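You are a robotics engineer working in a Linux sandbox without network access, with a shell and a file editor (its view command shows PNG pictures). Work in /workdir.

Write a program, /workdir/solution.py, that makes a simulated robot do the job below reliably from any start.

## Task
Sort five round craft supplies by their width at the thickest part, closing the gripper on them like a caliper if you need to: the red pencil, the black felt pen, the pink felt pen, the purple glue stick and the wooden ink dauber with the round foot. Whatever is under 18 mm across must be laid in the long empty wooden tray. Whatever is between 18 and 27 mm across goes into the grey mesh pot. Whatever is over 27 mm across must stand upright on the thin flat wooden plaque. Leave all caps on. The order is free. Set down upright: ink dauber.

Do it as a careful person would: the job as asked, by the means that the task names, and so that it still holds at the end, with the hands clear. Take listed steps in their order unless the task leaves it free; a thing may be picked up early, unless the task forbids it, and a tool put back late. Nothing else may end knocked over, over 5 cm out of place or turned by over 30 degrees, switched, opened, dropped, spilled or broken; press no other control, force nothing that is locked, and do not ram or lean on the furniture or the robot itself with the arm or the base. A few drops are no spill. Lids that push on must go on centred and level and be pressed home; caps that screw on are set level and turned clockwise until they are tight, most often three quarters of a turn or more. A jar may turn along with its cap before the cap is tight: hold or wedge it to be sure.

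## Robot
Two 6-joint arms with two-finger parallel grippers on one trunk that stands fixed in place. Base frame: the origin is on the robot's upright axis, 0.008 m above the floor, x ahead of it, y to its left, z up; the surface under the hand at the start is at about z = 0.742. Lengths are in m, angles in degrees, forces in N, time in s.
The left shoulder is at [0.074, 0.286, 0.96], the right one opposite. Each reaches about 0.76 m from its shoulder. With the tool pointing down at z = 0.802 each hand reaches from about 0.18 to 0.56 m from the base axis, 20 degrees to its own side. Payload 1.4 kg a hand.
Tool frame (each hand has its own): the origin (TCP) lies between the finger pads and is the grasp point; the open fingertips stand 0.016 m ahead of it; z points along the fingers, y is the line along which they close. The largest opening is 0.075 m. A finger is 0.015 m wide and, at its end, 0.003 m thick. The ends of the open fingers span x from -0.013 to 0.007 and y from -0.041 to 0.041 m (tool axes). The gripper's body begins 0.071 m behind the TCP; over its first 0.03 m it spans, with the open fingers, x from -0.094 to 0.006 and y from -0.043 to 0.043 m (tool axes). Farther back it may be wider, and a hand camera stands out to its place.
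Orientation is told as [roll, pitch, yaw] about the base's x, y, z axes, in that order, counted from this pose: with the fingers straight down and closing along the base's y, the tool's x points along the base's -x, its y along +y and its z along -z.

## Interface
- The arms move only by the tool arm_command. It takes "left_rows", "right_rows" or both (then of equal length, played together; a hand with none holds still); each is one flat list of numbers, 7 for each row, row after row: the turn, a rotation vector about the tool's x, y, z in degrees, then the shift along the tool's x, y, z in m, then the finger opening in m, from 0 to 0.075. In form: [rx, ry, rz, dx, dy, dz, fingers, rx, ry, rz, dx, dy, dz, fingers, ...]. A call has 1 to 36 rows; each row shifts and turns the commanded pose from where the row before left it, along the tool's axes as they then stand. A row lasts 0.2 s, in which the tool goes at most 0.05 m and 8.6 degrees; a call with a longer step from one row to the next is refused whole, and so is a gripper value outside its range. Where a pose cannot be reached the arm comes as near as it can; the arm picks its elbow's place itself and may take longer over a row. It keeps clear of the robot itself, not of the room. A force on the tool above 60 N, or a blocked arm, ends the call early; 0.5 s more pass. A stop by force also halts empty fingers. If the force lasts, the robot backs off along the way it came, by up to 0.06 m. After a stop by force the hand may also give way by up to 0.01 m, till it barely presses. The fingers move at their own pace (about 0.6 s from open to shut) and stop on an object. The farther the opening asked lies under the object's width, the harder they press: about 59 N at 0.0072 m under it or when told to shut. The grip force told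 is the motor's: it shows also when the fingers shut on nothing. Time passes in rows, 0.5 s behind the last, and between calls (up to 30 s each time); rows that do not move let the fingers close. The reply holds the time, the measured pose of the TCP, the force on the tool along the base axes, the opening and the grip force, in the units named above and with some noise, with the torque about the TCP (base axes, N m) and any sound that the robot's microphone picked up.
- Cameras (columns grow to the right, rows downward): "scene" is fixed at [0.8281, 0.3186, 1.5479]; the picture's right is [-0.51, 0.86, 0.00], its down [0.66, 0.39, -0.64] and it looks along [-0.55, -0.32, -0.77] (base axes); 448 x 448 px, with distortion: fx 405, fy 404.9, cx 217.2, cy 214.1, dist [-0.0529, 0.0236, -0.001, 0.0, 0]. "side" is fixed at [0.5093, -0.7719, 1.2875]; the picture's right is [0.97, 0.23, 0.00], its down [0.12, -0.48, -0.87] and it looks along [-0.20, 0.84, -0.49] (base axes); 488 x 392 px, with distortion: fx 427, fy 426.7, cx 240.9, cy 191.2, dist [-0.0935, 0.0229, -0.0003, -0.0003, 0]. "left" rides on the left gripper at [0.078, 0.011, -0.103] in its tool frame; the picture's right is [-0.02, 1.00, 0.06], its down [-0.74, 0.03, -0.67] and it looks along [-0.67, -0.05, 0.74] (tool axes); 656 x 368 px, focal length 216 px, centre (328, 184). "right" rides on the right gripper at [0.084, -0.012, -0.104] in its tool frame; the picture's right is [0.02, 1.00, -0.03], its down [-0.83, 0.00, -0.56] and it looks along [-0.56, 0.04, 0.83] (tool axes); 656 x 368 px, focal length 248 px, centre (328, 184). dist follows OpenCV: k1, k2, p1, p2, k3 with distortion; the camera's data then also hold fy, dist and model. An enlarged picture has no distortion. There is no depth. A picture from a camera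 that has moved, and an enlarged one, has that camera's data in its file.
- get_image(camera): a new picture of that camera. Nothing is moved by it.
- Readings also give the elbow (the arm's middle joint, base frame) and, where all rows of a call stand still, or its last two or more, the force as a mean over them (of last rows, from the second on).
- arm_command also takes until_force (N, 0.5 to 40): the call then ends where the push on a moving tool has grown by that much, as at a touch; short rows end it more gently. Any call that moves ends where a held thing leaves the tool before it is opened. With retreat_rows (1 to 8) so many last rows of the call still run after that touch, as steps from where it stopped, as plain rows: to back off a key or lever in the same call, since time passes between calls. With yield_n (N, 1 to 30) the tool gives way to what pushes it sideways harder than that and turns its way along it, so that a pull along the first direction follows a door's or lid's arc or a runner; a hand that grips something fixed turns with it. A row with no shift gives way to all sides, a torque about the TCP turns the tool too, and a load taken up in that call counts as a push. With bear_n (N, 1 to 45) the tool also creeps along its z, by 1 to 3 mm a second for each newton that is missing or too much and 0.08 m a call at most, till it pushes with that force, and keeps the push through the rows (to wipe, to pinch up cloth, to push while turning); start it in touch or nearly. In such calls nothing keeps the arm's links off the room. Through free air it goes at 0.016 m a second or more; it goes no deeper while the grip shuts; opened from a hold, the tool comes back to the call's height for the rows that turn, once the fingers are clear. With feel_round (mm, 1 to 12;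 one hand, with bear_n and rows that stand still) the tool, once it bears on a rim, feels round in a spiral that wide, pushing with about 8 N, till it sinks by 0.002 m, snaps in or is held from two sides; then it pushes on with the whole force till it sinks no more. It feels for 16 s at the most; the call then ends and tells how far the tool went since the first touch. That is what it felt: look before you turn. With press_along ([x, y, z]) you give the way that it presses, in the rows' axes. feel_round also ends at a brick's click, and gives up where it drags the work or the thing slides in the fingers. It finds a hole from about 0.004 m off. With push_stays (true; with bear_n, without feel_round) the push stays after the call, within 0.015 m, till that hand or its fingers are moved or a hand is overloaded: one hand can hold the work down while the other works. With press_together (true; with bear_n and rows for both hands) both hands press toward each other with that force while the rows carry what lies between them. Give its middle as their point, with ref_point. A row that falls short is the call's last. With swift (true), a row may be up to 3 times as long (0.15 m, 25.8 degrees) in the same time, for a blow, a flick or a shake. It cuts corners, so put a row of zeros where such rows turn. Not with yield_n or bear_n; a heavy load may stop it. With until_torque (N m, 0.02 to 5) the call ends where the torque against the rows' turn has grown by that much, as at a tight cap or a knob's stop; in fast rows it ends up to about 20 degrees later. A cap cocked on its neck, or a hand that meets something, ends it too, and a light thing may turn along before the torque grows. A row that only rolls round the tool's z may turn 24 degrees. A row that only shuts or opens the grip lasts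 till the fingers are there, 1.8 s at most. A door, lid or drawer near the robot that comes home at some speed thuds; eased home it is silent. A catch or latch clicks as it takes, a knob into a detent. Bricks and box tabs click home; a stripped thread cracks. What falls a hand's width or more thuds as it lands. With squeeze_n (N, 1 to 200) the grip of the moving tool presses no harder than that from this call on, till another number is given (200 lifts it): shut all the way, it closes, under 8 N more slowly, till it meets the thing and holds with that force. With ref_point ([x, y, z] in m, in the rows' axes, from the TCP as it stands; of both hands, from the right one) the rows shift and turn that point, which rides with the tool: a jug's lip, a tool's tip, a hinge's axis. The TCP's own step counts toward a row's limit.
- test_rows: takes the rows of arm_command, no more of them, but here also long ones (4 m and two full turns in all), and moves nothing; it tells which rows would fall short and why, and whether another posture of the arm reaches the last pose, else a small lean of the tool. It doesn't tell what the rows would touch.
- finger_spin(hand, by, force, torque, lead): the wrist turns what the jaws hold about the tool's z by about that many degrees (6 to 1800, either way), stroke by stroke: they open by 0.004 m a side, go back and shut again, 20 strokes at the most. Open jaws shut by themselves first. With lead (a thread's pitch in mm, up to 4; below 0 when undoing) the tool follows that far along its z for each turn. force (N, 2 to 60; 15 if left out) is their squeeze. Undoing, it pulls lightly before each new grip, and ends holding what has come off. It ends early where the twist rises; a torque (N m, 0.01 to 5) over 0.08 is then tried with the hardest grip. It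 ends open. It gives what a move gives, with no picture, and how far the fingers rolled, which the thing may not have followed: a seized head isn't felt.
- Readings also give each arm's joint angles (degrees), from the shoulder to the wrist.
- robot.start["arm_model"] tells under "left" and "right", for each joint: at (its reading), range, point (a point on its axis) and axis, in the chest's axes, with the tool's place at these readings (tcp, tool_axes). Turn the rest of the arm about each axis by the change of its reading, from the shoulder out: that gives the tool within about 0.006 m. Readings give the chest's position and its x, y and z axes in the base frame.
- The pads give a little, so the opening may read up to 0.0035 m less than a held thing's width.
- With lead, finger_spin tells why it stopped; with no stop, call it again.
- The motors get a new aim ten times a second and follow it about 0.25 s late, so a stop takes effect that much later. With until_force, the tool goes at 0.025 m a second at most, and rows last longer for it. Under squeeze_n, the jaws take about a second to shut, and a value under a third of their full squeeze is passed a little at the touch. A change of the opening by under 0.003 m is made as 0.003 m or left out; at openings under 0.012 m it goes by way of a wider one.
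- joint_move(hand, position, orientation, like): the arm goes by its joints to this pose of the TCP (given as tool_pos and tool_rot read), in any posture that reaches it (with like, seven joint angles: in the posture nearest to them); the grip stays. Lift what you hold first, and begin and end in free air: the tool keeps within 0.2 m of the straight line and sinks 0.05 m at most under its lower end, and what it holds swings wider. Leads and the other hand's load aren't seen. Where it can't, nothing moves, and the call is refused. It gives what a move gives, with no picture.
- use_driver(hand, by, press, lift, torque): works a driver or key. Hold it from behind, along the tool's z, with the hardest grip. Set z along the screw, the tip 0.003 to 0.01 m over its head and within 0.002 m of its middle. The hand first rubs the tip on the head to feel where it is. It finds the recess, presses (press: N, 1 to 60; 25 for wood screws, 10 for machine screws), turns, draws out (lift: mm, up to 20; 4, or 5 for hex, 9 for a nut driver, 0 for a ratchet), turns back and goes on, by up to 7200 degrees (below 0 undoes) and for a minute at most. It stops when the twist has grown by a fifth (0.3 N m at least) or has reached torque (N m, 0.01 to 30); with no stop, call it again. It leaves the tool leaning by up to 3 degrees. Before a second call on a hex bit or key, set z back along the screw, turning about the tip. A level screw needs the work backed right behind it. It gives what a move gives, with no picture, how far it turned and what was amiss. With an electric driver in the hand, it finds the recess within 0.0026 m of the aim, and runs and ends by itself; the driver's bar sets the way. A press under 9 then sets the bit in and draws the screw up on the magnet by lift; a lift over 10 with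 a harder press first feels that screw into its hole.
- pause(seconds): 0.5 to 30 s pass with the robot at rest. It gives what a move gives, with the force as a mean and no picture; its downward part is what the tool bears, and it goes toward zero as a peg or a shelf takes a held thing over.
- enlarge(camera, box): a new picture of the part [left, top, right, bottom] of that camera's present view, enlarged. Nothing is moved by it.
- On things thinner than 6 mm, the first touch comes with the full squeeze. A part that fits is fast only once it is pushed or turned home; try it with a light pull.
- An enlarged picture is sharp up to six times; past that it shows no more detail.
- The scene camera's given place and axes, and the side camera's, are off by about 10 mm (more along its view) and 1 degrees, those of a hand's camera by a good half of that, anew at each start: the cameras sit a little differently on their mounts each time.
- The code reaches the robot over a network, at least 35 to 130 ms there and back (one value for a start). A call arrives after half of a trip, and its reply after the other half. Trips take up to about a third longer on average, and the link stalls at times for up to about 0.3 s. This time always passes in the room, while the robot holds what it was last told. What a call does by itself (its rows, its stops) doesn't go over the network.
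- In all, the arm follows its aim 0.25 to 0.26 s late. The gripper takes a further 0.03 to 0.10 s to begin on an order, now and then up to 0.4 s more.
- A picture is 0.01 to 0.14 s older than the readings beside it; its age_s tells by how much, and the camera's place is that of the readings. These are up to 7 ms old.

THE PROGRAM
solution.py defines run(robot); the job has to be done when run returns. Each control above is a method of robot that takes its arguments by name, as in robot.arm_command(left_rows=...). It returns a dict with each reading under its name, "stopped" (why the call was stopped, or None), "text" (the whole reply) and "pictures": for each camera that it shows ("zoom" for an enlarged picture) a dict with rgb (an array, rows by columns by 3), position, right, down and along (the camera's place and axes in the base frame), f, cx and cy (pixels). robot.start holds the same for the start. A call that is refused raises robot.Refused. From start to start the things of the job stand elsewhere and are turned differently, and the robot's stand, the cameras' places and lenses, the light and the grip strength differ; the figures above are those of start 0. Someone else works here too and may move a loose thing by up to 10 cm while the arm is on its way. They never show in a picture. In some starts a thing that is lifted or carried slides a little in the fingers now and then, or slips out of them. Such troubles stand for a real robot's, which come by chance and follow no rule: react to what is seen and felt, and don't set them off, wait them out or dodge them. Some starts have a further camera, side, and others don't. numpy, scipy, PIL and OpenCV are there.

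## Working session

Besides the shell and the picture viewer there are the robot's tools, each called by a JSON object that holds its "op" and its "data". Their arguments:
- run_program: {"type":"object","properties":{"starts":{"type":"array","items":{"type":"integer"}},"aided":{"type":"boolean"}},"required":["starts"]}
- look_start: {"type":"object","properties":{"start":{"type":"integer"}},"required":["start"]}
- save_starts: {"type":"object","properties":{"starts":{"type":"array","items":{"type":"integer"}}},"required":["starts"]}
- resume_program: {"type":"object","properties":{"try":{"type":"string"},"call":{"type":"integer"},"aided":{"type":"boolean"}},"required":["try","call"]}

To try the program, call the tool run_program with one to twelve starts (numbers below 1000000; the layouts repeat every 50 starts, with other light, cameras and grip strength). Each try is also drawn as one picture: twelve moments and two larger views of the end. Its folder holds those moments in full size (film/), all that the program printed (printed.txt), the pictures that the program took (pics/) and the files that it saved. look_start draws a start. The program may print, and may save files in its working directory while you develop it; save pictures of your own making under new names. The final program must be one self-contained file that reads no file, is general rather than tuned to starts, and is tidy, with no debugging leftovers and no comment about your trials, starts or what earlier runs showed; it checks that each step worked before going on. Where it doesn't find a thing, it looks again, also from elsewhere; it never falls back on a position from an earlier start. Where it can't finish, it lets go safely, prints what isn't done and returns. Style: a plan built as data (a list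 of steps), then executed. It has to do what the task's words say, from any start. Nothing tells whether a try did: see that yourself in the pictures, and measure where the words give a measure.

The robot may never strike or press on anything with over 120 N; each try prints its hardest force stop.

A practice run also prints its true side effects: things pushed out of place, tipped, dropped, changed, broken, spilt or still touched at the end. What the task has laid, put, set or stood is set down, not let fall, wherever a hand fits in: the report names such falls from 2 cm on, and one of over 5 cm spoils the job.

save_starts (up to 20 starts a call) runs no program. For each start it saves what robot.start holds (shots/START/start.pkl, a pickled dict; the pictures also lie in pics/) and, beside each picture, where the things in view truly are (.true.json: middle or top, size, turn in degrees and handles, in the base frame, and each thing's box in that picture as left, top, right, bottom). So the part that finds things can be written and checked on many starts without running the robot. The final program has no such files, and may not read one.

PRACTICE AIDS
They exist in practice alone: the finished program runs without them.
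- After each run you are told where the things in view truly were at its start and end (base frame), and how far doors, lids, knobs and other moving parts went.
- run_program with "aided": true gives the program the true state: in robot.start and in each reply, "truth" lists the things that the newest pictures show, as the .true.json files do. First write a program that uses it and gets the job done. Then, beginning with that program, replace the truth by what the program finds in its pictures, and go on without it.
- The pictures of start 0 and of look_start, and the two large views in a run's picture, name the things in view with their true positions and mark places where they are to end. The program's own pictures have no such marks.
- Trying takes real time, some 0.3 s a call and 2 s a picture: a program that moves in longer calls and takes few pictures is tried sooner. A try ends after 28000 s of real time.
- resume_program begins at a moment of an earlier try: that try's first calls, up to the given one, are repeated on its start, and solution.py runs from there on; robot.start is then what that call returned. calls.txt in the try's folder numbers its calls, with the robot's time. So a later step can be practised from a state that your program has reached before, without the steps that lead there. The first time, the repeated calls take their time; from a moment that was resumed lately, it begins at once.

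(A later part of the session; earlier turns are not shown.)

```bash
cd /workdir && cat src/f_world.py src/g_plan.py
```

```text
# --------------------------------------------------------------------------- what is known of the table

class Thing:
    """A thing and where it is believed to be: over the table's top, or in the tool frame of its carrier."""

    def __init__(self, name, world):
        self.name, self.kind, self.world = name, KINDS[name], world
        self.unknowns = world.belief.add(np.r_[np.zeros(6), self.kind.spread])
        self.skin = skin(name)
        self.anchor = self.carrier = None
        self.trust = 0.0        # grows with each picture that shows it where it is believed to be
        self.end_votes = 0.0

    def frame(self, x=None):
        return self.carrier.tool(x) if self.carrier else Pose(UP * self.world.table(x), np.eye(3))

    def shape(self, x=None):
        x = self.world.belief.x if x is None else x
        shape = Shape(self.kind.parts, self.anchor)
        shape = shape.varied(x[self.unknowns], self.anchor.apply(UP * self.kind.length / 2))
        return Shape(shape.parts, self.frame(x) @ shape.pose, shape.stretch)

    def put(self, pose, sigmas, carrier=None):
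        self.carrier = carrier
        self.anchor = self.frame().inverse() @ pose
        self.world.belief.loosen(self.unknowns[:6], sigmas, keep=0.0)

    def loosen(self, sigmas):
        self.world.belief.loosen(self.unknowns[:6], sigmas)

    def turn_end_for_end(self):
        heights = np.vstack(self.kind.parts)[:, 2] * self.stretch[2]
        self.anchor = self.anchor @ Pose(UP * (heights.min() + heights.max()), FINGERS_DOWN)
        self.end_votes = -self.end_votes

    @property
    def stretch(self):
        return np.exp(self.world.belief.x[self.unknowns[[6, 6, 7]]])

    @property
    def width(self):
        return self.kind.width * self.stretch[0]

    @property
    def length(self):
        return self.kind.length * self.stretch[2]

    @property
    def pose(self):
        return self.shape().pose

    @property
    def middle(self):
        return self.pose.apply(UP * self.length / 2)


class World:
    """Turns pictures into knowledge of the things, the arms and the cameras."""
    SPOTS = np.mgrid[0.15:0.74:0.004, -0.54:0.54:0.004, 0:1].reshape(3, -1).T
    WORK_SPACE = block((170, 680), (-460, 420), (750, 820))
    AT_REST = slack_of(np.array([60, 60, 0.3]), np.array([0.2, 0.2, 20]))

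    def __init__(self, robot):
        self.robot, self.belief = robot, Belief()
        self.height, self.edge_bias = self.belief.add([0.012]), self.belief.add([0.0])
        self.arms = {hand: Arm(robot, hand, self.belief) for hand in HANDS}
        self.fixed = {name: self.belief.add(slack_of(15, 1.3)) for name in robot.start["pictures"] if name not in HANDS}
        self.things = {name: Thing(name, self) for name in KINDS}

    def table(self, x=None):
        return 0.75 + (self.belief.x if x is None else x)[self.height[0]]

    def known(self):
        return [thing for thing in self.things.values() if thing.anchor]

    def surface(self, point):
        """The spot under a point that a thing would rest on."""
        height = 0.0
        for base in self.known():
            if base.name in FLOOR_HEIGHT and np.all(np.abs(base.pose.inverse().apply(point)[:2]) < base.skin.max(axis=0)[:2]):
                height = FLOOR_HEIGHT[base.name]
        return np.r_[point[:2], self.table() + height]

    def lay(self, thing, pose, sigmas):
        """Takes a thing to have come to rest from about this pose."""
        posture = posture_of(pose)
        spot = self.surface(pose.apply(UP * thing.length / 2))
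        yaw = yaw_of(pose.R[:, 0 if posture == STANDING else 2])
        thing.put(resting_pose(thing.kind, posture, spot, yaw, thing.stretch), sigmas)

    def look(self, camera):
        if camera in self.arms:
            return self.digest(camera, self.robot.get_image(camera=camera)["pictures"][camera])
        whole = View(self.robot.start["pictures"][camera], self.table())
        corners = np.clip(whole.project(self.WORK_SPACE)[0], 0, whole.size - 1)
        box = [int(edge) for edge in (*corners.min(axis=0), *corners.max(axis=0))]
        return self.digest(camera, self.robot.enlarge(camera=camera, box=box)["pictures"]["zoom"])

    def digest(self, camera, picture):
        view, arm = View(picture, self.table()), self.arms.get(camera)
        if arm:
            arm.note(view.told @ arm.mount.inverse())
            view.eye, view.unknowns = arm.camera, np.r_[arm.unknowns, arm.mount_error]
            self.match_fingers(view, arm)
        else:
            view.eye, view.unknowns = lambda x: view.told.nudged(x[self.fixed[camera]]), self.fixed[camera]
        view.pose = view.eye(self.belief.x)
        for view.noise in (8 * EDGE_NOISE, EDGE_NOISE) if self.doubt(view)[3:].max() > 1.2 * DEG else (EDGE_NOISE,):
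            view.robot = self.robot_mask(view, arm)
            quality = {thing: self.track(view, thing) for thing in sorted(self.known(), key=lambda one: -one.trust)}
        for thing in self.things.values():
            if thing.trust < 1.3 and not thing.carrier:
                self.search(view, thing, quality.get(thing))
        return view

    def doubt(self, view):
        return np.sqrt(np.diag(self.belief.covariance(lambda x: view.pose.twist_to(view.eye(x)), view.unknowns)))

    def match_fingers(self, view, arm):
        """Learns from the outline of the fingers how the camera sits on its hand."""
        group = arm.mount_error
        doubt = np.sqrt(self.belief.P[group, group][:3].max())
        if doubt < 0.002:
            return
        fingers = Shape(finger_parts(arm.gap, FINGER_OUTLINE), Pose(np.zeros(3), np.eye(3)))
        view.pose = arm.mount.nudged(self.belief.x[group])
        finder = Finder(view, "black", np.zeros(view.rgb.shape[:2], np.uint8))
        shifts = np.mgrid[-8:9, -8:9, -8:9].reshape(3, -1).T * doubt / 3
        shifted = Shape(fingers.parts, fingers.pose.shifted(shifts[finder.scores(fingers, shifts, 0.001).argmax()]))
        match = finder.fit(shifted, np.eye(8, 6) * slack_of(3, 0.7))
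        self.last_fingers = match
        if match.quality > 0.4:
            self.learn(view, match.edges, lambda x: fingers, lambda x: arm.mount.nudged(x[group]), group)

    def robot_mask(self, view, owner):
        mask, origin = np.zeros(view.rgb.shape[:2], np.uint8), Pose(np.zeros(3), np.eye(3))
        view.paint(mask, Shape([SHOULDER_BAR], origin), 1)
        for arm in self.arms.values():
            view.paint(mask, Shape(finger_parts(arm.gap) + [HAND_BODY], arm.tool()), 1, 2)
            links = arm.linkage.links(arm.read)
            view.paint(mask, Shape(links[:2] if arm is owner else links, origin), 1)
            if arm is not owner:
                view.paint(mask, Shape([arm.camera_body], arm.tool()), 1)
        return mask

    def finder(self, view, thing, searching=False):
        """A finder that leaves out the robot and the things that may be in front."""
        def distance(of):
            return np.linalg.norm((of.middle - view.pose.p)[:2])

        hidden = view.robot.copy()
        for other in self.known():
            if other is thing or other.trust <= 0:
                continue
            if other.name in FLAT:
                hides = thing.name in FLAT
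            elif searching or other.carrier or other.name == POT and distance(other) < distance(thing) + 0.04:
                hides = True
            else:
                hides = other.middle[2] > thing.middle[2] + 0.02 or distance(other) < distance(thing)
            if hides:
                view.paint(hidden, other.shape(), 1, 1)
        return Finder(view, thing.kind.colour, hidden)

    def track(self, view, thing):
        """Looks for a thing where it should be; gives how well it shows there, or None if it cannot show."""
        thing.loosen(slack_of(np.array([3, 0.2, 3]), np.array([0.7, 4, 0.7])) if thing.carrier else 0.005 * self.AT_REST)
        finder, shape = self.finder(view, thing), thing.shape()
        outline = view.outline(shape, spacing=7)
        shown = len(finder.visible(outline)) / max(len(outline), 1)
        if shown < 0.25:
            return None
        middle = Pose(shape.pose.inverse().apply(shape.middle), np.eye(3))

        def seen_from_here(x):
            pose = view.pose @ view.eye(x).inverse() @ thing.shape(x).pose @ middle
            return np.r_[(shape.pose @ middle).twist_to(pose), x[thing.unknowns[6:]]]

        spread = self.belief.covariance(seen_from_here, self.group(view, thing))
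        spread += np.diag(np.r_[slack_of(0.7, 0.5), 0.015, 0.005] ** 2)
        across = np.linalg.svd([shape.middle - view.pose.p])[2][1:]
        reach = 0.004 + 3 * np.sqrt(np.linalg.eigvalsh(across @ spread[:3, :3] @ across.T)[-1])
        grid = np.mgrid[-1:1:25j, -1:1:25j].reshape(2, -1).T
        shifts = reach * grid @ across
        best = np.argmax(finder.scores(shape, shifts, 0.001 + reach / 20) - 0.1 * np.sum(grid**2, axis=1))
        match = finder.fit(Shape(shape.parts, shape.pose.shifted(shifts[best]), shape.stretch),
                           1.5 * np.linalg.cholesky(spread))
        self.last_match = match
        if match.quality < 0.5:
            thing.trust = min(thing.trust, 1.5) - shown * (1 - match.quality)
            return 0.0
        self.accept(view, thing, match)
        return match.quality

    def search(self, view, thing, quality):
        """Looks all over the table for a thing, or for a better match than the present one."""
        finder, kind = self.finder(view, thing, searching=True), thing.kind
        freedom = np.diag(np.r_[self.doubt(view) / 2 + slack_of(np.array([4, 4, 3]), np.array([2, 2, 5])), kind.spread])
        matches = [finder.fit(shape, freedom) for posture in kind.postures
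                   for shape in finder.sweep(kind, posture, self.SPOTS + UP * self.table(), thing.stretch)]
        for match in matches:
            match.quality -= 0.15 * (posture_of(match.shape.pose) != kind.postures[0])
        best = max((match for match in matches if match.shown > 0.55), key=lambda match: match.quality, default=None)
        self.last_matches = matches
        if best and best.quality > max(0.62, thing.trust if quality is None else quality + 0.1):
            self.lay(thing, best.shape.pose, self.AT_REST)
            thing.trust = thing.end_votes = 0.0
            self.accept(view, thing, best)

    def group(self, view, thing):
        return np.unique(np.r_[view.unknowns, thing.unknowns, thing.carrier.unknowns if thing.carrier else self.height])

    def accept(self, view, thing, match):
        """Learns from a match; one that the thing's known place cannot explain means that it has moved."""
        for sigmas in (np.zeros(6), self.AT_REST / 3, slack_of(8, 8)):
            thing.loosen(sigmas)
            if self.learn(view, match.edges, thing.shape, view.eye, self.group(view, thing)):
                thing.trust = min(2.0, max(thing.trust, 0) + match.quality * np.sqrt(match.shown))
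                break
        view.pose = view.eye(self.belief.x)
        if thing.kind.mark and abs(match.shape.pose.R[2, 2]) < 0.3 and not thing.carrier:
            thing.end_votes += self.finder(view, thing).mark_shown(match.shape, *thing.kind.mark)
            if thing.end_votes < 0:
                thing.turn_end_for_end()

    def learn(self, view, edges, shape_at, eye, group):
        edges = edges[::len(edges) // 60 + 1]
        depth = view.project(shape_at(self.belief.x).place(edges.points), eye(self.belief.x))[1]
        noise = np.hypot(view.noise, 0.0003 * view.f / depth) * np.sqrt(max(1, len(edges) / 12))

        def misses(x):
            pixels = view.project(shape_at(x).place(edges.points), eye(x))[0]
            return (np.sum((pixels - edges.pixels) * edges.normals, axis=1) + 100 * x[self.edge_bias]) / noise

        self.belief.loosen(self.edge_bias, [0.005], keep=0.0)
        return self.belief.update(misses, np.r_[group, self.edge_bias], gate=45)


# --------------------------------------------------------------------------- choosing grasps and releases

@dataclass
class Move:
    arm: Arm
    tool: callable          # gives the pose from what is known at the moment
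    opening: float
    dip: float              # over how much of the way down it must already be in line
    cost: float


class Room:
    """Tells how much room a hand, and what it holds, has among the other things."""
    ROBOT = np.vstack([block((145,), range(-450, 451, 6), range(765, 836, 10)),
                       block(range(45, 145, 15), range(-450, 451, 15), (835,))])
    PLENTY = 0.03

    def __init__(self, world, leave_out=None):
        self.table = world.table()
        self.points = np.vstack([self.ROBOT] + [thing.shape().place(thing.skin) for thing in world.known()
                                                if thing is not leave_out])
        self.hulls = {}

    def pieces(self, arm, opening):
        if (arm, opening) not in self.hulls:
            parts = finger_parts(opening) + [HAND_BODY, WRIST, arm.camera_body]
            self.hulls[arm, opening] = [(part, np.unique(ConvexHull(part).equations.round(6), axis=0)) for part in parts]
        return self.hulls[arm, opening]

    def for_hand(self, arm, tool, opening):
        near = self.points[(self.points[:, 2] > tool.p[2] - 0.07) & (np.sum((self.points - tool.p)**2, axis=1) < 0.06)]
        near, room = tool.inverse().apply(near), self.PLENTY
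        for part, faces in self.pieces(arm, opening):
            close = near[np.all((near > part.min(axis=0) - room) & (near < part.max(axis=0) + room), axis=1)]
            room = (close @ faces[:, :3].T + faces[:, 3]).max(axis=1).min(initial=room)
            room = min(room, tool.apply(part[part[:, 2] < -0.02])[:, 2].min(initial=np.inf) - self.table)
        return room

    def for_thing(self, thing, pose):
        x, y, z = pose.inverse().apply(self.points).T
        beyond = np.maximum(np.hypot(x, y) - thing.width / 2, np.abs(z - thing.length / 2) - thing.length / 2)
        return beyond.min(initial=self.PLENTY)

    @staticmethod
    def cost(room):
        return np.inf if room < -0.004 else (max(0.0, 0.016 - room) / 0.006) ** 2


class Planner:
    """Finds how to take one thing so that it can also be set down."""
    YAWS = np.radians([0, -20, 20, -40, 40, -60, 60, -80, 80, -100, 100])
    LANES = ((-0.034, 0), (0.034, 0), (0, 0.5), (-0.017, 2), (0.017, 2), (-0.044, 1), (0.044, 1))

    def __init__(self, world, thing):
        self.world, self.thing, self.room = world, thing, Room(world, thing)
        self.stands = STANDING in thing.kind.postures

    def grasp_pose(self, yaw, tilt, station):
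        """The pads on the thing's axis at station; yaw counts from a lying thing's own direction."""
        pose = self.thing.pose
        point, overlap = pose.apply(UP * station), 0.01
        if posture_of(pose) == LYING:
            yaw += yaw_of(pose.R[:, 2])
            free = point[2] - self.world.surface(point)[2] - 0.0064 * abs(np.sin(tilt))
            overlap = np.clip(free / np.cos(tilt), 0.001, overlap)
        axes = tool_axes(yaw, tilt)
        return Pose(point - axes[:, 2] * (TIP - overlap), axes)

    def release_pose(self, hold, base, offset, yaw, rise):
        """The thing with its axis risen by rise, its lowest point at offset from the base."""
        hold, base = hold(), base()
        tilt = wrapped(rise - np.arctan2(-hold.R[2, 2], -hold.R[0, 2]))
        tool = Pose(np.zeros(3), tool_axes(yaw + yaw_of(base.R[:, 0]), tilt))
        points = (tool @ hold).apply(self.thing.skin * self.thing.stretch)
        return tool.shifted(base.apply(offset) - np.r_[points.mean(axis=0)[:2], points[:, 2].min()])

    def grasps(self, arm):
        thing, middle = self.thing, self.thing.length / 2
        if posture_of(thing.pose) == STANDING:
            yaws, tilts = arm.linkage.heading(thing.middle) + self.YAWS, (10, 0, 20, 30, -10, 40, 50, 60)
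        else:
            yaws, tilts = (0, np.pi), (0, -10, 10, -20, 20, -28, 30, 40, 48) if self.stands else (0, -10, 10, -20, 20, 30)
        stations = [(thing.length - 0.01, 0)] if self.stands else [(middle, 0), (middle - 0.018, 2), (middle + 0.018, 2)]
        for tilt, (station, off_centre) in product(tilts, stations):
            awkward = off_centre + ((tilt - tilts[0]) / (40 if self.stands else 12)) ** 2
            yield [Move(arm, partial(self.grasp_pose, yaw, tilt * DEG, station), thing.width + spare, 0.02, awkward + tight)
                   for yaw in yaws for spare, tight in ((0.02, 0), (0.01, 1))]

    def releases(self, arm, hold, target):
        """Ways to set the thing down on the target, which is a thing, or None for the bare table."""
        def move(base, offset, yaw, rise, dip, cost):
            pose = partial(self.release_pose, hold, base, np.array(offset), yaw, rise * DEG)
            return Move(arm, pose, self.thing.width + 0.008, dip, cost)

        def level(point):
            return Pose(point, turn(UP * arm.linkage.heading(point)))

        floor = FLOOR_HEIGHT[target.name]
        leans = ((90, 0), (82, 3), (98, 3), (76, 7), (104, 7))
        if target.name == TRAY:
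            return [move(lambda: target.pose, (0, lane, floor), yaw, rise, 0.012, cost)
                    for (lane, cost), yaw, rise in product(self.LANES, (0, np.pi), (0, 180))]
        if target.name == PLAQUE:
            return [move(lambda: level(target.pose.p), (0, 0, floor), yaw, rise, 0.005, cost)
                    for (rise, cost), yaw in product(leans, self.YAWS)]
        return [move(lambda: level(target.pose.p), turn(UP * yaw) @ (-back, 0, floor + drop), yaw, rise,
                     target.length - drop, cost + 300 * drop)
                for (rise, cost), yaw, back, drop in product(leans, self.YAWS, (0, 0.01), (0, 0.005, 0.01, 0.016, 0.03))]

    def cheapest(self, moves, hold=None, limit=np.inf):
        """The best of the moves once reach and room are counted in, if it costs less than limit."""
        best = None
        for move in sorted(moves, key=lambda one: one.cost):
            if move.cost >= limit:
                break
            tool = move.tool()
            slack = min(move.arm.slack(tool), move.arm.slack(tool.shifted(UP * (move.dip + 0.01)))) if tool.R[2, 2] < -0.2 else -1
            if slack < 3 * DEG:
                continue
            move.cost += 3 * ramp(slack, 15 * DEG, 3 * DEG) ** 2 + 0.3 * tool.R[:, 1].dot(unit(tool.p - move.arm.linkage.foot)) ** 2
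            if move.cost < limit and hold:
                move.cost += Room.cost(self.room.for_thing(self.thing, tool @ hold()) + 0.003)
            if move.cost < limit:
                move.cost += Room.cost(self.room.for_hand(move.arm, tool, move.opening))
            if move.cost < limit:
                best, limit = move, move.cost
        return best

    def best_release(self, arm, hold, target, limit=np.inf):
        return self.cheapest(self.releases(arm, hold, target), hold, limit)

    def best_grasp(self, target):
        grasps = [self.cheapest(alike) for arm in self.world.arms.values() for alike in self.grasps(arm)]
        best, limit = None, 30.0
        for grasp in sorted(filter(None, grasps), key=lambda one: one.cost):
            hold = grasp.tool().inverse() @ self.thing.pose
            release = self.best_release(grasp.arm, lambda: hold, target, limit - grasp.cost)
            if release:
                grasp.cost += release.cost
                best, limit = grasp, grasp.cost
        return best
```

```bash
cd /workdir && cat src/h_job.py dev/harness.py dev/ed.py dev/v.py
```

```text
# --------------------------------------------------------------------------- the steps

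class Job:
    PARKED = (0.25, 0.48, 0.97, 20, 0)
    LOOKOUTS = ((0.3, 0.2, 0.95, -15, -8), (0.33, 0.05, 0.95, 40, 0), (0.42, 0.33, 0.96, -85, 0),
                (0.46, 0.12, 0.97, -20, 10))
    SQUEEZE = 25

    def __init__(self, robot):
        self.world = World(robot)
        self.things, self.arms = self.world.things, self.world.arms
        self.parked = set()

    def target(self, thing):
        return self.things[destination(thing.width)]

    def travel(self, arm, goal):
        """Goes up, across and down, as low as the things on the way allow."""
        for other in self.arms.values():
            if other is not arm:
                self.park(other)
        self.parked.discard(arm)
        load = next((thing for thing in self.things.values() if thing.carrier is arm), None)
        start, room = arm.tool(), Room(self.world, load)
        hold = load and start.inverse() @ load.pose
        height = max(start.p[2], goal.p[2])
        while True:
            level = [pose.shifted(UP * (height - pose.p[2])) for pose in (start, goal)]
            least = min(min(room.for_hand(arm, pose, max(arm.opening, arm.gap)),
                            room.for_thing(load, pose @ hold) if load else 1) for pose in arm.path(*level, 0.02))
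            if least > 0.025 or height > room.table + 0.24:
                return arm.move(*level, goal)
            height += 0.015

    def park(self, arm):
        if arm not in self.parked:
            tool = arm.tool()
            arm.move(tool.shifted(UP * max(0, self.world.table() + 0.19 - tool.p[2])), arm.station(*self.PARKED))
            self.parked.add(arm)

    def look_around(self, wanted, least=0):
        """Looks from more and more places until the wanted things are well seen."""
        outlooks = [(self.arms[hand], lookout) for lookout in self.LOOKOUTS for hand in HANDS]
        for count, (arm, lookout) in enumerate(outlooks):
            if count >= least and all(thing.trust > 1.3 for thing in wanted):
                return
            if count == 0:
                for other in self.arms.values():
                    self.park(other)
                for camera in self.world.fixed:
                    self.world.look(camera)
            arm.opening = 0.03
            self.travel(arm, arm.station(*lookout))
            self.world.look(arm.hand)

    def approach(self, move, watched):
        """Comes down on a pose, looking on the way; false if what it depends on has moved or gone."""
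        arm, planned = move.arm, move.tool()
        self.travel(arm, planned.shifted(UP * (move.dip + 0.05)))
        for height in (move.dip + 0.008, 0, 0):
            self.world.look(arm.hand)
            change = planned.twist_to(move.tool())
            if watched.trust < 1 or np.linalg.norm(change / slack_of(15, 12)) > 1:
                arm.move(planned.shifted(UP * (move.dip + 0.05)))
                return False
            arm.ease_to(move.tool().shifted(UP * height), tries=2)
        return True

    def survey(self):
        for thing in self.things.values():
            thing.trust = min(thing.trust, 0.6)
        self.look_around(self.things.values(), least=2)

    def pick(self, name):
        thing = self.things[name]
        for _ in range(4):
            self.look_around([thing, self.target(thing)])
            grasp = Planner(self.world, thing).best_grasp(self.target(thing))
            if not grasp:
                raise Trouble("no hand can take it there")
            grasp.arm.opening = grasp.opening
            if self.approach(grasp, thing):
                break
        else:
            raise Trouble("it does not stay where it was seen")
        arm = grasp.arm
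        arm.set_fingers(0, squeeze_n=self.SQUEEZE)
        hold = arm.tool().inverse() @ thing.pose
        axes = turn(np.cross(hold.R[:, 2], unit(hold.R[:, 2] * [1, 0, 1]))) @ hold.R
        thing.put(arm.tool() @ Pose(hold.p * [1, 0, 1], axes), slack_of(np.array([1, 0.7, 1]), 2), arm)

    def measure(self, name):
        thing = self.things[name]
        arm = thing.carrier
        if not 0.4 * thing.width < arm.gap < thing.width + 0.004:
            raise Trouble("the fingers did not close on it")

    def lift(self, name):
        thing = self.things[name]
        arm = thing.carrier
        arm.move(arm.tool().shifted(UP * 0.04), step=0.012)
        self.world.look(arm.hand)

    def place(self, name):
        thing = self.things[name]
        arm, target = thing.carrier, self.target(thing)
        for _ in range(4):
            release = Planner(self.world, thing).best_release(arm, lambda: arm.tool().inverse() @ thing.pose, target)
            if not release:
                raise Trouble("there is no room to set it down")
            if self.approach(release, target):
                break
        else:
            raise Trouble("its place does not stay where it was seen")
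        pose = thing.pose
        arm.set_fingers(max(release.opening, arm.gap + 0.008))
        self.world.lay(thing, pose, slack_of(np.array([5, 5, 0.5]), np.array([0.5, 0.5, 4])))
        arm.move(arm.tool().shifted(UP * 0.08), step=0.012)

    def check(self, name):
        arm = next(arm for arm in self.arms.values() if arm not in self.parked)
        self.world.look(arm.hand)


def run(robot):
    job = Job(robot)
    job.survey()
    for name in (BLACK_PEN, GLUE, DAUBER, PINK_PEN, PENCIL):
        for step in (job.pick, job.measure, job.lift, job.place, job.check):
            step(name)
    job.survey()
    for arm in job.arms.values():
        job.park(arm)


# ===================== development harness (not part of the final program)
import pickle as _pk, time as _t, traceback as _tb
_LOG=[];_OUT=[None];_EV=[];_DR=[];_ST={'truth':{},'t':0,'n':0}
def _p(*a): print(*a,file=_OUT[0],flush=True)
_TN={'pencil tray':TRAY,'wooden plaque':PLAQUE,'pen pot':POT,PENCIL:PENCIL,PINK_PEN:PINK_PEN,BLACK_PEN:BLACK_PEN,GLUE:GLUE,DAUBER:DAUBER}
def _v(a,k=1000,d=0): return ','.join(f'{x*k:.{d}f}' for x in a)
def _plain(o): return {k:(('P',v.p,v.R) if isinstance(v,Pose) else ('A',v.hand) if isinstance(v,Arm) else v) for k,v in vars(o).items() if isinstance(v,(Pose,Arm,float,int,bool,type(None),np.floating,np.bool_)) or k=='slopes'}
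def _snap(w): return dict(x=w.belief.x.copy(),P=w.belief.P.copy(),things={n:_plain(t) for n,t in w.things.items()},arms={h:_plain(a) for h,a in w.arms.items()})
class _Rob:
    def __init__(s,r): s.r=r;s.start=r.start;s.Refused=r.Refused
    def __getattr__(s,k):
        def call(**kw):
            r=getattr(s.r,k)(**kw);_ST['n']+=1
            for t in r.get('truth') or []:
                if 'centre' in t and t['name'] in _TN: _ST['truth'][_TN[t['name']]]=t
            if k=='arm_command':
                h='left' if 'left_rows' in kw else 'right';_ST['t']=r['time_s']
                extra=[l for l in r['text'].split('\n') if any(q in l for q in('reach','sound','heard','thud','click','left the','slip'))]
                _p(f"    #{_ST['n']} {r['time_s']:.0f}s {h[0]} n{len(kw[h+'_rows'])//7} p {_v(r[h+'_tool_pos'],d=1)} r {_v(r[h+'_tool_rot'],1)} F {_v(r.get(h+'_mean force') or r[h+'_force'],1)} g {r[h+'_grip_width']*1000:.1f}/{r[h+'_grasp_force']:.0f}",r['stopped'] or '',*extra)
            return r
        return call
def _wrap(cls,name):
    def deco(f):
        old=getattr(cls,name);g=lambda *a,**k:f(old,*a,**k);g.__name__=name;setattr(cls,name,g)
    return deco
@_wrap(Finder,'fit')
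def _(old,f,*a,**k):
    m=old(f,*a,**k);_ST.setdefault('m',[]).append(m);return m
@_wrap(World,'track')
def _(old,w,v,t):
    _ST['m']=[];q=old(w,v,t)
    if _ST['m'] and v.noise<1:
        m=max(_ST['m'],key=lambda m:m.quality);_EV.append(f'{t.name[:4].strip()}:{m.quality*100:.0f}/{m.shown*100:.0f}'+('' if q else '!' if q==0 else '~'));_DR.append((m.edges.pixels,(0,255,0) if q else (0,0,255)))
    return q
@_wrap(World,'search')
def _(old,w,v,t,*q):
    a=t.anchor;_ST['m']=[];old(w,v,t,*q);_EV.append(f'?{t.name[:4].strip()}'+str(sorted([int(m.quality*100) for m in _ST['m'] if m.shown>.55])[::-1][:2]).replace(' ','')+('*' if t.anchor is not a else ''))
@_wrap(World,'learn')
def _(old,w,*a):
    r=old(w,*a)
    if not r: _EV.append('GATE')
    return r
def _picture(w,v):
    im=np.ascontiguousarray(np.clip(v.rgb*190,0,255).astype('u1')[:,:,::-1])
    for px,col in [(v.outline(t.shape()).pixels,(255,0,0)) for t in w.known()]+_DR:
        for u in px[v.inside(px)].round().astype(int): im[u[1],u[0]]=col
    return im
@_wrap(World,'digest')
def _(old,w,cam,pic):
    sn=_snap(w);_EV.clear();_DR.clear();t0=_t.process_time();v=old(w,cam,pic);T=_ST['truth'];_ST['truth']={}
    _LOG.append((cam,{**pic,'rgb':cv2.imencode('.png',pic['rgb'])[1]},sn,T))
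    _p(f'  [{len(_LOG)-1}] {cam} {_t.process_time()-t0:.1f}s',*_EV)
    def e(t):
        c=np.array(T[t.name]['centre']);m=t.middle
        if t.name==GLUE: m=t.pose.apply(UP*t.length*.45)
        if 'felt' in t.name: y=(T[t.name]['yaw']-90)*DEG;c=c+.003*np.array([np.cos(y),np.sin(y),0])
        return f"{t.name[:4].strip()} {_v(m-c)}"+(f" HELD tilt {np.degrees(np.arccos(t.pose.R[2,2])):.0f}/{T[t.name]['tilt']} foot {T[t.name]['foot_top_z'][0]} in {_v(t.carrier.tool().inverse().apply(t.middle),d=1)}" if t.carrier else '')
    if T: _p('       err',f'table {w.table():.4f}',' | '.join(e(t) for t in w.known() if t.name in T))
    im=_picture(w,v);cv2.putText(im,str(len(_LOG)-1),(4,16),0,.6,(0,0,255),2);cv2.imwrite(f'v{len(_LOG)-1:03d}.png',im)
    return v
@_wrap(Job,'approach')
def _(old,j,m,*a,**k):
    t=m.tool();_p(f"  approach {m.arm.hand} {_v(t.p)} yaw {np.degrees(yaw_of(t.R[:,1]))-90:.0f} tilt {np.degrees(np.arctan2(-t.R[2,0],-t.R[2,2])):.0f} open {m.opening*1000:.0f} dip {m.dip*1000:.0f} cost {m.cost:.1f}");r=old(j,m,*a,**k)
    _p('  ->',r,_v(m.tool().twist_to(m.arm.tool())/slack_of(1,1),1,1));return r
for _n in ('survey','pick','measure','lift','place','check','let_go'):
    if hasattr(Job,_n):
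        @_wrap(Job,_n)
        def _(old,j,*a,n=_n):
            _p('STEP',n,*[x for x in a if isinstance(x,str)],f'cpu {_t.process_time():.0f}')
            try: return old(j,*a)
            except Trouble as e: _p('TROUBLE',n,*[x for x in a if isinstance(x,str)],e);raise
_run=run
def run(robot):
    _OUT[0]=open('out.txt','w')
    try: _run(_Rob(robot))
    except Exception: _p('CRASH',_tb.format_exc());print('CRASH')
    _pk.dump(({k:v for k,v in dict(robot.start).items()},_LOG),open('log.pkl','wb'))
def edit(p,*pairs):
    p='/workdir/'+p;s=open(p).read()
    for a,b in pairs:
        if isinstance(a,tuple): i=s.index(a[0]);a=s[i:s.index(a[1],i)] if a[1] else s[i:]
        assert a in s,(p,a)
        s=s.replace(a,b)
    open(p,'w').write(s)
import sys,cv2,numpy as np,glob
ims=[];sc=1;nc=3
for a in sys.argv[1:]:
    if a[0]=='x': sc=float(a[1:]);continue
    if a[0]=='c': nc=int(a[1:]);continue
    s,ks=a.split(':');d=sorted(glob.glob(f'/workdir/runs/*_start{s}'))[-1] if '_' not in s else '/workdir/runs/'+s
    ims+=[cv2.imread(f'{d}/v{int(k):03d}.png') for k in ks.split(',')]
H=max(i.shape[0] for i in ims);W=max(i.shape[1] for i in ims)
M=np.zeros((H*((len(ims)+nc-1)//nc),W*min(nc,len(ims)),3),np.uint8)
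for k,i in enumerate(ims): M[k//nc*H:k//nc*H+i.shape[0],k%nc*W:k%nc*W+i.shape[1]]=i
cv2.imwrite('/workdir/dev/a.png',cv2.resize(M,None,fx=sc,fy=sc,interpolation=cv2.INTER_AREA if sc<1 else cv2.INTER_CUBIC))
```

View /workdir/start0/pics/000_scene.png

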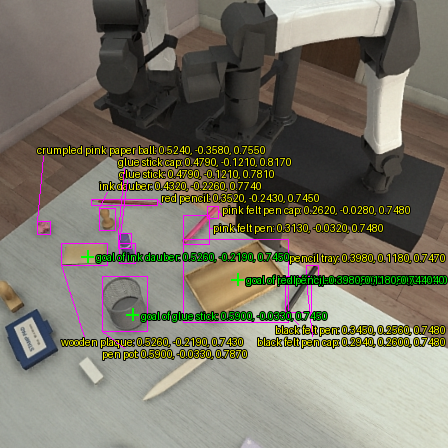

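```bash
cd /workdir && ls runs && cat runs/008_start0/out.txt | cut -c1-200 | head -150; cat dev/lib.py
```

```text
003_start0
003_start1
003_start5
004_start0
005_start1
005_start3
005_start34
006_start50
006_start52
006_start54
006_start58
006_start61
006_start63
006_start67
006_start71
007_start2
008_start0
008_start1
008_start2
008_start3
STEP survey cpu 1
    #1 5s l n23 p 250.7,479.7,968.4 r 0,0,20 F 4,3,1 g 75.1/0 
    #2 10s r n18 p 249.7,-480.2,969.2 r -0,0,-20 F 3,-2,2 g 75.1/0 
  [0] scene 7.0s ?tray[87,86]* ?pink[100,100]* ?red[100,73]* ?blac[50,48] ?glue[100,85]* ?plaq[100,75]* ?ink[80,79]* ?pot[77,49]*
       err table 0.7449 tray -1,-13,4 | pink -8,-16,3 | red -11,-21,4 | glue -5,-18,3 | plaq -7,-24,4 | ink -8,-21,3 | pot -1,-17,5
  [1] side 0.8s plaq:100/100 pink:95/100 glue:95/100 tray:99/98 red:85/100 pot:94/100 ink:90/100 ?blac[93,54]*
       err table 0.7440 tray 5,-0,3 | pink 2,-3,2 | red 1,-4,3 | blac 3,6,2 | glue 4,-3,2 | plaq 4,-5,3 | ink 3,-6,2
    #5 22s l n19 p 302.0,201.4,953.7 r 0,7,-15 F 0,0,2 g 30.0/0 
  [2] left 0.4s tray:77/82 pink:90/100 red:100/100 glue:94/83 plaq:95/51 ink:98/100 blac:86/100
       err table 0.7396 tray 2,-2,-2 | pink 1,-4,-2 | red 0,-3,-2 | blac 3,1,-2 | glue 3,-4,-2 | plaq 2,-5,-1 | ink 2,-5,-3 | pot 4,-4,-2
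    #7 26s l n15 p 253.4,481.8,962.6 r -1,0,19 F 2,1,0 g 30.0/0 
    #8 30s r n19 p 300.0,-200.7,952.8 r -0,7,15 F -0,-0,1 g 30.0/0 
  [3] right 0.5s tray:95/100 pink:86/100 red:100/100 blac:100/100 glue:95/91 plaq:100/27 ink:86/55
       err table 0.7396 tray 3,-1,-2 | pink 1,-1,-2 | red 0,-1,-2 | blac 2,3,-2 | glue 2,-2,-2 | plaq 2,-2,-1 | ink 1,-3,-3 | pot 3,-1,-2
STEP pick black felt pen cpu 10
  approach left 344,260,756 yaw -4 tilt -0 open 32 dip 20 cost 0.5
    #10 35s r n15 p 250.7,-472.7,969.4 r -0,1,-18 F 3,-2,1 g 30.0/0 
    #11 40s l n21 p 345.1,256.7,823.2 r -2,-0,-6 F -0,0,2 g 32.9/0 
  [4] left 0.2s tray:98/81 pink:99/52 blac:96/94 glue:95/100 plaq:96/51 pot:98/52
       err table 0.7401 tray 1,-1,-1 | pink -0,-1,-2 | red 0,-1,-1 | blac -0,1,-1 | glue 2,-1,-1 | plaq 1,-2,-1 | ink 1,-2,-2 | pot 3,-2,-1
    #13 42s l n7 p 341.9,256.2,780.1 r -2,-0,-6 F 0,1,2 g 32.9/0 
  [5] left 0.1s tray:100/75 blac:99/100 glue:97/65 plaq:100/52 pot:92/53
       err table 0.7399 tray 0,-1,-2 | pink -0,-1,-2 | red 0,-2,-1 | blac 0,1,-2 | glue 2,-1,-2 | ink 1,-3,-3 | pot 3,-2,-1
    #15 44s l n5 p 341.7,254.7,756.3 r -1,0,-6 F 1,1,5 g 32.9/0 
    #16 45s l n3 p 341.8,254.7,756.1 r -1,0,-6 F -1,0,7 g 32.9/0 
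  [6] left 0.1s tray:100/74 blac:82/100 glue:96/40 pot:94/41
       err table 0.7398 tray 0,-1,-2 | pink -0,-1,-2 | red -0,-2,-2 | blac -0,1,-2 | glue 2,-1,-2 | ink 0,-3,-3 | pot 3,-2,-1
    #18 46s l n3 p 341.8,254.9,755.9 r -1,0,-6 F -0,0,9 g 32.9/0 
    #19 47s l n3 p 341.7,254.9,755.8 r -1,-0,-6 F 3,-0,12 g 32.9/0 
  -> True 0.3,-0.0,2.9,0.1,-0.4,-0.0
    #20 50s l n3 p 342.0,254.6,755.6 r -1,-0,-6 F 0,1,11 g 11.9/22 
STEP measure black felt pen cpu 10
STEP lift black felt pen cpu 10
    #21 52s l n6 p 338.7,255.3,791.0 r -1,1,-6 F -0,0,-3 g 11.6/24 
  [7] left 0.2s tray:98/79 pink:100/29 blac:99/46 glue:94/76 plaq:100/54 GATE pot:84/51
       err table 0.7399 tray -0,-1,-2 | pink -0,-1,-2 | red -0,-2,-1 | blac -1,0,0 HELD tilt 89/89 foot 0.774 in 0.4,0.1,12.8 | glue 2,-2,-2 | ink 0,-3,-3 | pot -3,0,-2
STEP place black felt pen cpu 10
  approach left 415,147,761 yaw -29 tilt 1 open 20 dip 12 cost 0.4
    #23 55s l n13 p 414.6,144.3,821.8 r -1,-1,-30 F -6,3,0 g 11.6/24 
  [8] left 0.1s tray:100/49 pink:98/92 red:100/100 blac:100/47 glue:95/62 ink:87/100
       err table 0.7393 tray -1,-1,-2 | pink -1,-1,-3 | red 0,-2,-2 | blac 0,-0,-3 HELD tilt 91/90 foot 0.805 in 0.3,0.0,12.7 | glue 1,-2,-2 | ink 0,-3,-3 | pot -4,1,-2
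    #25 58s l n7 p 416.3,143.0,782.6 r -1,-1,-31 F -0,1,2 g 11.6/24 
    #26 59s l n3 p 413.1,144.9,778.3 r -1,-0,-31 F 2,-1,1 g 11.6/24 
  [9] left 0.2s tray:100/42 pink:95/69 red:99/99 blac:100/47 glue:89/46 ink:82/100
       err table 0.7394 tray -1,-1,-2 | pink -1,-1,-2 | red 0,-1,-2 | blac 0,-1,-3 HELD tilt 90/90 foot 0.762 in 0.3,-0.1,13.1 | glue 1,-2,-2 | ink 0,-3,-3 | pot -4,1,-2
    #28 60s l n4 p 414.8,144.7,761.4 r -1,-0,-31 F -1,0,2 g 11.6/24 
    #29 62s l n3 p 414.5,145.7,760.3 r -1,-0,-31 F -3,1,2 g 11.6/24 
  [10] left 0.2s tray:100/42 pink:99/57 red:90/67 blac:97/46 glue:93/47 ink:86/100
       err table 0.7393 tray -1,-1,-2 | pink -1,-1,-2 | red 0,-2,-2 | blac -1,-0,-3 HELD tilt 90/90 foot 0.744 in 0.3,0.0,13.6 | glue 1,-2,-2 | ink -0,-3,-3 | pot -5,1,-2
  -> True -0.1,0.5,-0.1,-0.0,-0.3,-0.2
    #31 63s l n3 p 414.4,145.6,759.9 r -1,-0,-31 F -3,1,2 g 19.7/0 
    #32 66s l n9 p 412.2,146.7,832.5 r -1,1,-31 F 0,0,-2 g 19.7/0 
STEP check black felt pen cpu 11
  [11] left 0.2s tray:95/50 pink:96/100 red:100/100 blac:99/100 glue:97/57 ink:89/100
       err table 0.7392 tray -1,-0,-2 | pink -1,-1,-3 | red 0,-2,-2 | blac -1,0,-3 | glue 1,-2,-2 | ink -0,-3,-3 | pot -5,1,-3
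STEP pick glue stick cpu 11
  approach right 476,-125,822 yaw 23 tilt 40 open 44 dip 20 cost 3.0
    #34 72s l n24 p 254.7,480.9,966.6 r -1,-0,19 F 4,3,1 g 19.7/0 
    #35 78s r n29 p 475.6,-120.0,894.3 r -1,-40,24 F -0,-0,2 g 44.0/0 
  [12] right 0.4s tray:98/31 blac:21/64! glue:92/88 plaq:100/44 pot:99/81 ?blac[28,12]
       err table 0.7381 tray -1,-0,-3 | pink -1,-1,-4 | red -1,-1,-3 | blac -1,0,-4 | glue 0,-2,-3 | plaq -1,-2,-3 | ink -1,-3,-4 | pot -1,-2,-4
    #37 81s r n7 p 476.5,-120.5,849.1 r -1,-40,24 F -0,-0,2 g 44.0/0 
    #38 82s r n3 p 476.7,-120.0,848.6 r -1,-40,24 F -2,-2,2 g 44.0/0 
  [13] right 0.3s tray:98/35 glue:93/100 plaq:91/94 pot:93/59 blac:14/52! ?blac[22,19]
       err table 0.7381 tray -1,-0,-3 | pink -1,-1,-4 | red -0,-1,-3 | blac -1,0,-4 | glue 0,-2,-3 | plaq -1,-2,-3 | ink -1,-3,-4 | pot -1,-2,-4
    #40 84s r n5 p 478.6,-118.7,823.1 r -1,-40,24 F 1,-1,2 g 44.0/0 
    #41 85s r n3 p 478.6,-118.7,822.9 r -1,-40,24 F 0,-1,2 g 44.0/0 
  [14] right 0.3s tray:96/31 glue:92/100 plaq:99/81 pot:93/44 blac:16/46! ?blac[21,16]
       err table 0.7380 tray -2,-0,-4 | pink -1,-1,-4 | red -0,-2,-3 | blac -1,0,-4 | glue 0,-2,-3 | plaq -1,-2,-3 | ink -1,-3,-4 | pot -0,-2,-4
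    #43 87s r n3 p 476.0,-118.9,819.8 r -1,-40,24 F 2,1,1 g 44.0/0 
    #44 88s r n3 p 474.8,-119.4,818.9 r -1,-40,24 F -2,-1,-0 g 44.0/0 
  -> True -2.4,-0.2,-2.7,0.1,0.3,0.1
    #45 91s r n3 p 475.1,-119.3,819.1 r -1,-40,24 F -0,0,1 g 24.3/23 
STEP measure glue stick cpu 13
STEP lift glue stick cpu 13
    #46 93s r n6 p 470.1,-122.0,849.1 r -1,-39,24 F 0,1,-3 g 24.3/24 
  [15] right 0.3s tray:100/41 glue:91/74 plaq:93/93 pot:100/43 blac:18/61! ?blac[21,19]
       err table 0.7383 tray -1,-0,-3 | pink -1,-1,-4 | red -1,-1,-3 | blac -1,0,-4 | glue 4,0,-6 HELD tilt 1/2 foot 0.771 in 17.6,-0.4,35.6 | plaq -1,-2,-3 | ink -1,-3,-4 | pot -0,-2,-3
STEP place glue stick cpu 14
  approach right 582,-39,825 yaw 27 tilt 38 open 32 dip 90 cost 2.9
    #48 97s r n16 p 582.7,-39.1,972.7 r -1,-39,27 F -8,-5,-3 g 24.3/22 
  [16] right 0.1s glue:86/75 pot:53/36 ?blac[]
       err table 0.7386 pink -1,-1,-3 | red 0,-1,-3 | blac -1,0,-3 | glue 5,0,-6 HELD tilt 2/2 foot 0.894 in 17.0,-0.4,36.5 | plaq -0,-2,-2 | ink -0,-3,-4 | pot 0,-2,-3
    #50 99s r n7 p 580.5,-34.3,912.5 r -1,-38,28 F 7,3,1 g 24.3/23 
    #51 100s r n4 p 581.0,-34.4,925.0 r -1,-39,28 F 6,3,0 g 24.3/23 
  [17] right 0.2s glue:87/56 pot:92/46 ?blac[22,21]
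       err table 0.7383 tray -1,-0,-3 | pink -1,-1,-4 | red 0,-1,-3 | blac -1,0,-4 | glue 4,-1,-7 HELD tilt 3/2 foot 0.845 in 17.8,-0.4,35.3 | plaq -0,-2,-3 | ink -0,-3,-4 | pot 0,-2,-3
    #53 104s r n12 p 583.9,-31.8,845.2 r -1,-43,28 F 1,0,1 g 24.3/23 
    #54 105s r n4 p 582.1,-34.5,827.2 r -1,-42,28 F -3,-1,1 g 24.3/22 
  [18] right 0.2s pot:70/84 ?blac[5,3]
       err table 0.7387 tray -1,-0,-3 | pink -1,-1,-3 | red 0,-1,-3 | blac -1,0,-3 | glue 6,2,-7 HELD tilt 2/2 foot 0.748 in 17.8,-0.4,35.3 | plaq -1,-2,-2 | ink -0,-2,-4 | pot -1,-2,-3
    #56 106s r n3 p 580.8,-35.4,824.4 r -1,-42,27 F 1,1,-0 g 24.3/23 
    #57 108s r n3 p 580.1,-36.5,824.6 r -0,-41,27 F 3,2,-2 g 24.3/23 
  -> True 0.3,0.1,-3.7,0.1,0.2,-0.2
    #58 109s r n3 p 580.3,-36.6,825.1 r -0,-42,27 F 4,3,-1 g 32.4/0 
    #59 112s r n9 p 577.8,-38.1,891.1 r -0,-40,27 F -1,0,-3 g 32.4/0 
STEP check glue stick cpu 14
  [19] right 0.2s pot:82/66 ?blac[7,4]
       err table 0.7386 tray -1,-1,-3 | pink -1,-1,-3 | red -0,-1,-3 | blac -1,-0,-3 | glue 15,-5,-3 | plaq -1,-2,-2 | ink -1,-2,-4 | pot 8,0,-3
STEP pick ink dauber cpu 14
  approach right 430,-228,798 yaw 11 tilt 10 open 51 dip 20 cost 0.1
    #61 116s r n17 p 427.6,-225.6,874.1 r -0,-10,12 F 1,1,2 g 51.3/0 
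  [20] right 0.4s tray:97/48 pink:100/46 red:100/26 plaq:100/87 ink:98/100 pot:87/44 blac:21/44! ?blac[32,17]
       err table 0.7384 pink -0,-1,-3 | red 0,-2,-3 | blac -1,0,-4 | glue 15,-4,-2 | plaq 1,-2,-2 | ink 0,-2,-4 | pot 7,0,-3
    #63 118s r n7 p 431.7,-227.3,826.3 r -0,-10,12 F -0,0,2 g 51.3/0 
    #64 120s r n3 p 431.6,-226.8,825.7 r -0,-9,12 F -2,-0,1 g 51.3/0 
  [21] right 0.4s tray:96/31 pink:98/28 red:100/38 plaq:89/63 ink:99/100 pot:87/40 ?blac[24,6]
       err table 0.7384 pink 0,-1,-3 | red 0,-3,-3 | blac -0,0,-4 | glue 15,-4,-2 | plaq 2,-2,-2 | ink 0,-3,-4 | pot 6,0,-3
    #66 122s r n5 p 433.3,-225.4,800.3 r -0,-10,12 F 0,-0,2 g 51.3/0 
    #67 123s r n3 p 431.7,-225.4,797.4 r -0,-10,12 F -1,-1,2 g 51.3/0 
  [22] right 0.3s red:100/44 plaq:100/49 ink:99/100 pot:62/33 ?blac[]
       err table 0.7384 pink 0,-2,-4 | red 1,-3,-3 | blac -0,0,-4 | glue 15,-4,-2 | plaq 2,-2,-2 | ink 0,-2,-4 | pot 6,1,-3
    #69 124s r n3 p 429.6,-225.9,795.5 r -0,-9,12 F -5,-1,0 g 51.3/0 
    #70 126s r n3 p 432.1,-224.7,798.0 r -0,-9,12 F -4,-2,-0 g 51.3/0 
  -> True 0.1,-0.2,-0.5,-0.1,0.3,0.0
    #71 128s r n3 p 432.3,-224.2,798.5 r -0,-9,12 F -0,-0,1 g 22.7/24 
STEP measure ink dauber cpu 16
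STEP lift ink dauber cpu 16
    #72 130s r n6 p 428.4,-226.1,830.7 r -0,-8,12 F 0,0,-3 g 22.7/24 
  [23] right 0.3s tray:94/34 pink:100/36 red:100/46 plaq:89/39 ink:99/70 pot:79/48 ?blac[26,14]
       err table 0.7384 pink 0,-2,-4 | red 1,-3,-3 | blac -0,0,-4 | glue 15,-4,-2 | plaq 2,-2,-2 | ink 0,-2,-4 HELD tilt 1/1 foot 0.773 in 4.1,0.1,27.1 | pot 5,0,-3
STEP place ink dauber cpu 16
  approach right 528,-221,802 yaw 10 tilt 10 open 39 dip 5 cost 0.2
    #74 133s r n12 p 527.9,-216.4,863.0 r -0,-10,11 F -8,-1,-1 g 22.7/24 
  [24] right 0.2s plaq:99/92 ink:100/69 pot:83/100 ?blac[19,10]
       err table 0.7387 pink 0,-2,-3 | red 0,-3,-3 | blac -1,0,-3 | glue 15,-4,-2 | plaq 2,-2,-2 | ink 1,-4,-4 HELD tilt 1/0 foot 0.805 in 4.2,0.0,26.9 | pot 5,-0,-3
    #76 136s r n7 p 528.5,-217.6,818.9 r -1,-9,11 F -2,-0,2 g 22.7/24 
    #77 137s r n3 p 526.8,-218.0,815.3 r -1,-9,11 F 0,0,1 g 22.7/23 
  [25] right 0.2s plaq:96/88 ink:91/71 pot:82/97 ?blac[16,13]
       err table 0.7389 pink 0,-2,-3 | red 0,-3,-3 | blac -1,0,-3 | glue 15,-4,-2 | plaq 2,-2,-2 | ink 2,-3,-3 HELD tilt 0/0 foot 0.758 in 4.4,0.1,26.6 | pot 4,-1,-3
    #79 138s r n4 p 526.3,-218.4,804.9 r -1,-9,11 F -0,0,2 g 22.7/24 
    #80 140s r n3 p 526.5,-218.9,803.1 r -1,-9,11 F 1,1,1 g 22.7/24 
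  [26] right 0.3s plaq:93/87 ink:81/70 pot:79/93 ?blac[15,10]
       err table 0.7390 pink 0,-2,-3 | red 0,-2,-2 | blac -1,0,-3 | glue 15,-4,-2 | plaq 1,-2,-2 | ink 2,-3,-4 HELD tilt 0/0 foot 0.746 in 4.4,0.1,26.5 | pot 4,-1,-2
  -> True -0.1,0.1,-0.5,0.2,-0.3,-0.1
    #82 142s r n3 p 525.7,-218.9,801.7 r -1,-9,11 F 2,1,1 g 38.9/0 
    #83 144s r n9 p 522.2,-219.9,872.1 r -1,-8,11 F -1,-0,-2 g 38.9/0 
STEP check ink dauber cpu 17
  [27] right 0.2s plaq:100/89 ink:74/100 pot:84/100 ?blac[18,17]
       err table 0.7390 pink 0,-2,-3 | red 0,-2,-2 | blac -1,0,-3 | glue 15,-4,-2 | plaq 2,-2,-2 | ink 1,-3,-3 | pot 4,-1,-2
STEP pick pink felt pen cpu 17
  approach left 310,-33,755 yaw -4 tilt -0 open 32 dip 20 cost 0.7
    #85 150s r n23 p 250.8,-478.5,969.7 r -1,0,-19 F 4,-2,1 g 38.9/0 
    #86 157s l n36 p 311.8,-37.8,832.1 r -2,0,-6 F 0,0,2 g 31.6/0 
  [28] left 0.3s tray:99/87 pink:99/93 red:100/100 blac:62/100 ?blac[59,35]
       err table 0.7391 tray -1,-1,-2 | pink -0,-1,-3 | red 0,-2,-2 | blac 1,1,-2 | glue 15,-4,-1 | plaq 2,-2,-2 | ink 1,-3,-3 | pot 4,-1,-2
    #88 160s l n7 p 309.1,-35.5,784.0 r -2,0,-6 F 0,0,2 g 31.6/0 
  [29] left 0.3s tray:100/64 pink:100/100 red:100/100 blac:54/100 ?blac[53,35]
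       err table 0.7392 tray -1,-1,-2 | pink -0,-1,-3 | red 0,-2,-2 | blac 1,2,-2 | glue 15,-4,-1 | plaq 1,-2,-2 | ink 1,-3,-3 | pot 4,-1,-2
    #90 162s l n5 p 308.2,-36.4,759.4 r -2,-0,-6 F 2,-1,6 g 31.6/0 
import glob,pickle,json,sys
for f in sorted(glob.glob('/workdir/src/*.py')): exec(compile(open(f).read(),f,'exec'))
np.set_printoptions(suppress=True,precision=1,linewidth=200)
TN={'pencil tray':TRAY,'wooden plaque':PLAQUE,'pen pot':POT,PENCIL:PENCIL,PINK_PEN:PINK_PEN,BLACK_PEN:BLACK_PEN,GLUE:GLUE,DAUBER:DAUBER}
def truth_list(s):
    return [t for f in glob.glob(f'/workdir/shots/{s}/pics/*.true.json') for t in json.load(open(f))['things']]
def true_shapes(L):
    T={t['name']:t for t in L if 'centre' in t and 'size' in t}; tops={t['name']:t for t in L if 'top' in t}
    z=np.mean([T[PENCIL]['foot_top_z'][0],T['pencil tray']['centre'][2]-.006,T[DAUBER]['centre'][2]-.0325,T[PINK_PEN]['centre'][2]-.0062,T[PINK_PEN]['foot_top_z'][1]-.0124,T[PENCIL]['centre'][2]-.0036,T[PENCIL]['foot_top_z'][1]-.0072])
    S={}
    for n,k in TN.items():
        if n not in T:
            t=tops[n];S[k]=Shape(KINDS[k].parts,Pose(np.r_[t['top'][:2],z],np.eye(3)),np.array([(t['size'][0]/.052*.075)/.08]*2+[1]));continue
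        t=T[n];K=KINDS[k];spot=np.r_[t['centre'][:2],z];yaw=t['yaw']*DEG;st=np.ones(3)
        if 'felt' in n: yaw-=np.pi/2;spot=spot+.0031*np.array([np.cos(yaw),np.sin(yaw),0])
        if k==PLAQUE: yaw+=np.pi
        if k==GLUE: st[:]=t['size'][2]/.0787
        if k==POT: st=np.array(t['size'])/[.08,.08,.099]
        S[k]=Shape(K.parts,resting_pose(K,K.postures[0],spot,yaw,st),st)
    return z,S
def draw(view,items,sc=2):
    im=np.clip(view.rgb*200,0,255).astype('u1')[:,:,::-1];im=cv2.resize(im,None,fx=sc,fy=sc,interpolation=cv2.INTER_CUBIC)
    for px,col in items:
        for u in (px+.5)*sc-.5:
            if abs(u).max()<1e4: cv2.circle(im,(int(round(u[0])),int(round(u[1]))),0 if sc<3 else 1,col,-1)
    return im
def mont(ims,nc,name,sc=1):
    H=max(i.shape[0] for i in ims);W=max(i.shape[1] for i in ims)
    M=np.zeros((H*((len(ims)+nc-1)//nc),W*nc,3),np.uint8)
    for k,i in enumerate(ims): M[k//nc*H:k//nc*H+i.shape[0],k%nc*W:k%nc*W+i.shape[1]]=i
    cv2.imwrite(name,cv2.resize(M,None,fx=sc,fy=sc,interpolation=cv2.INTER_AREA))
def rd(r,h): return Pose(np.array(r[h+'_tool_pos']),Rotation.from_euler('xyz',r[h+'_tool_rot'],degrees=True).as_matrix()@FINGERS_DOWN)
```

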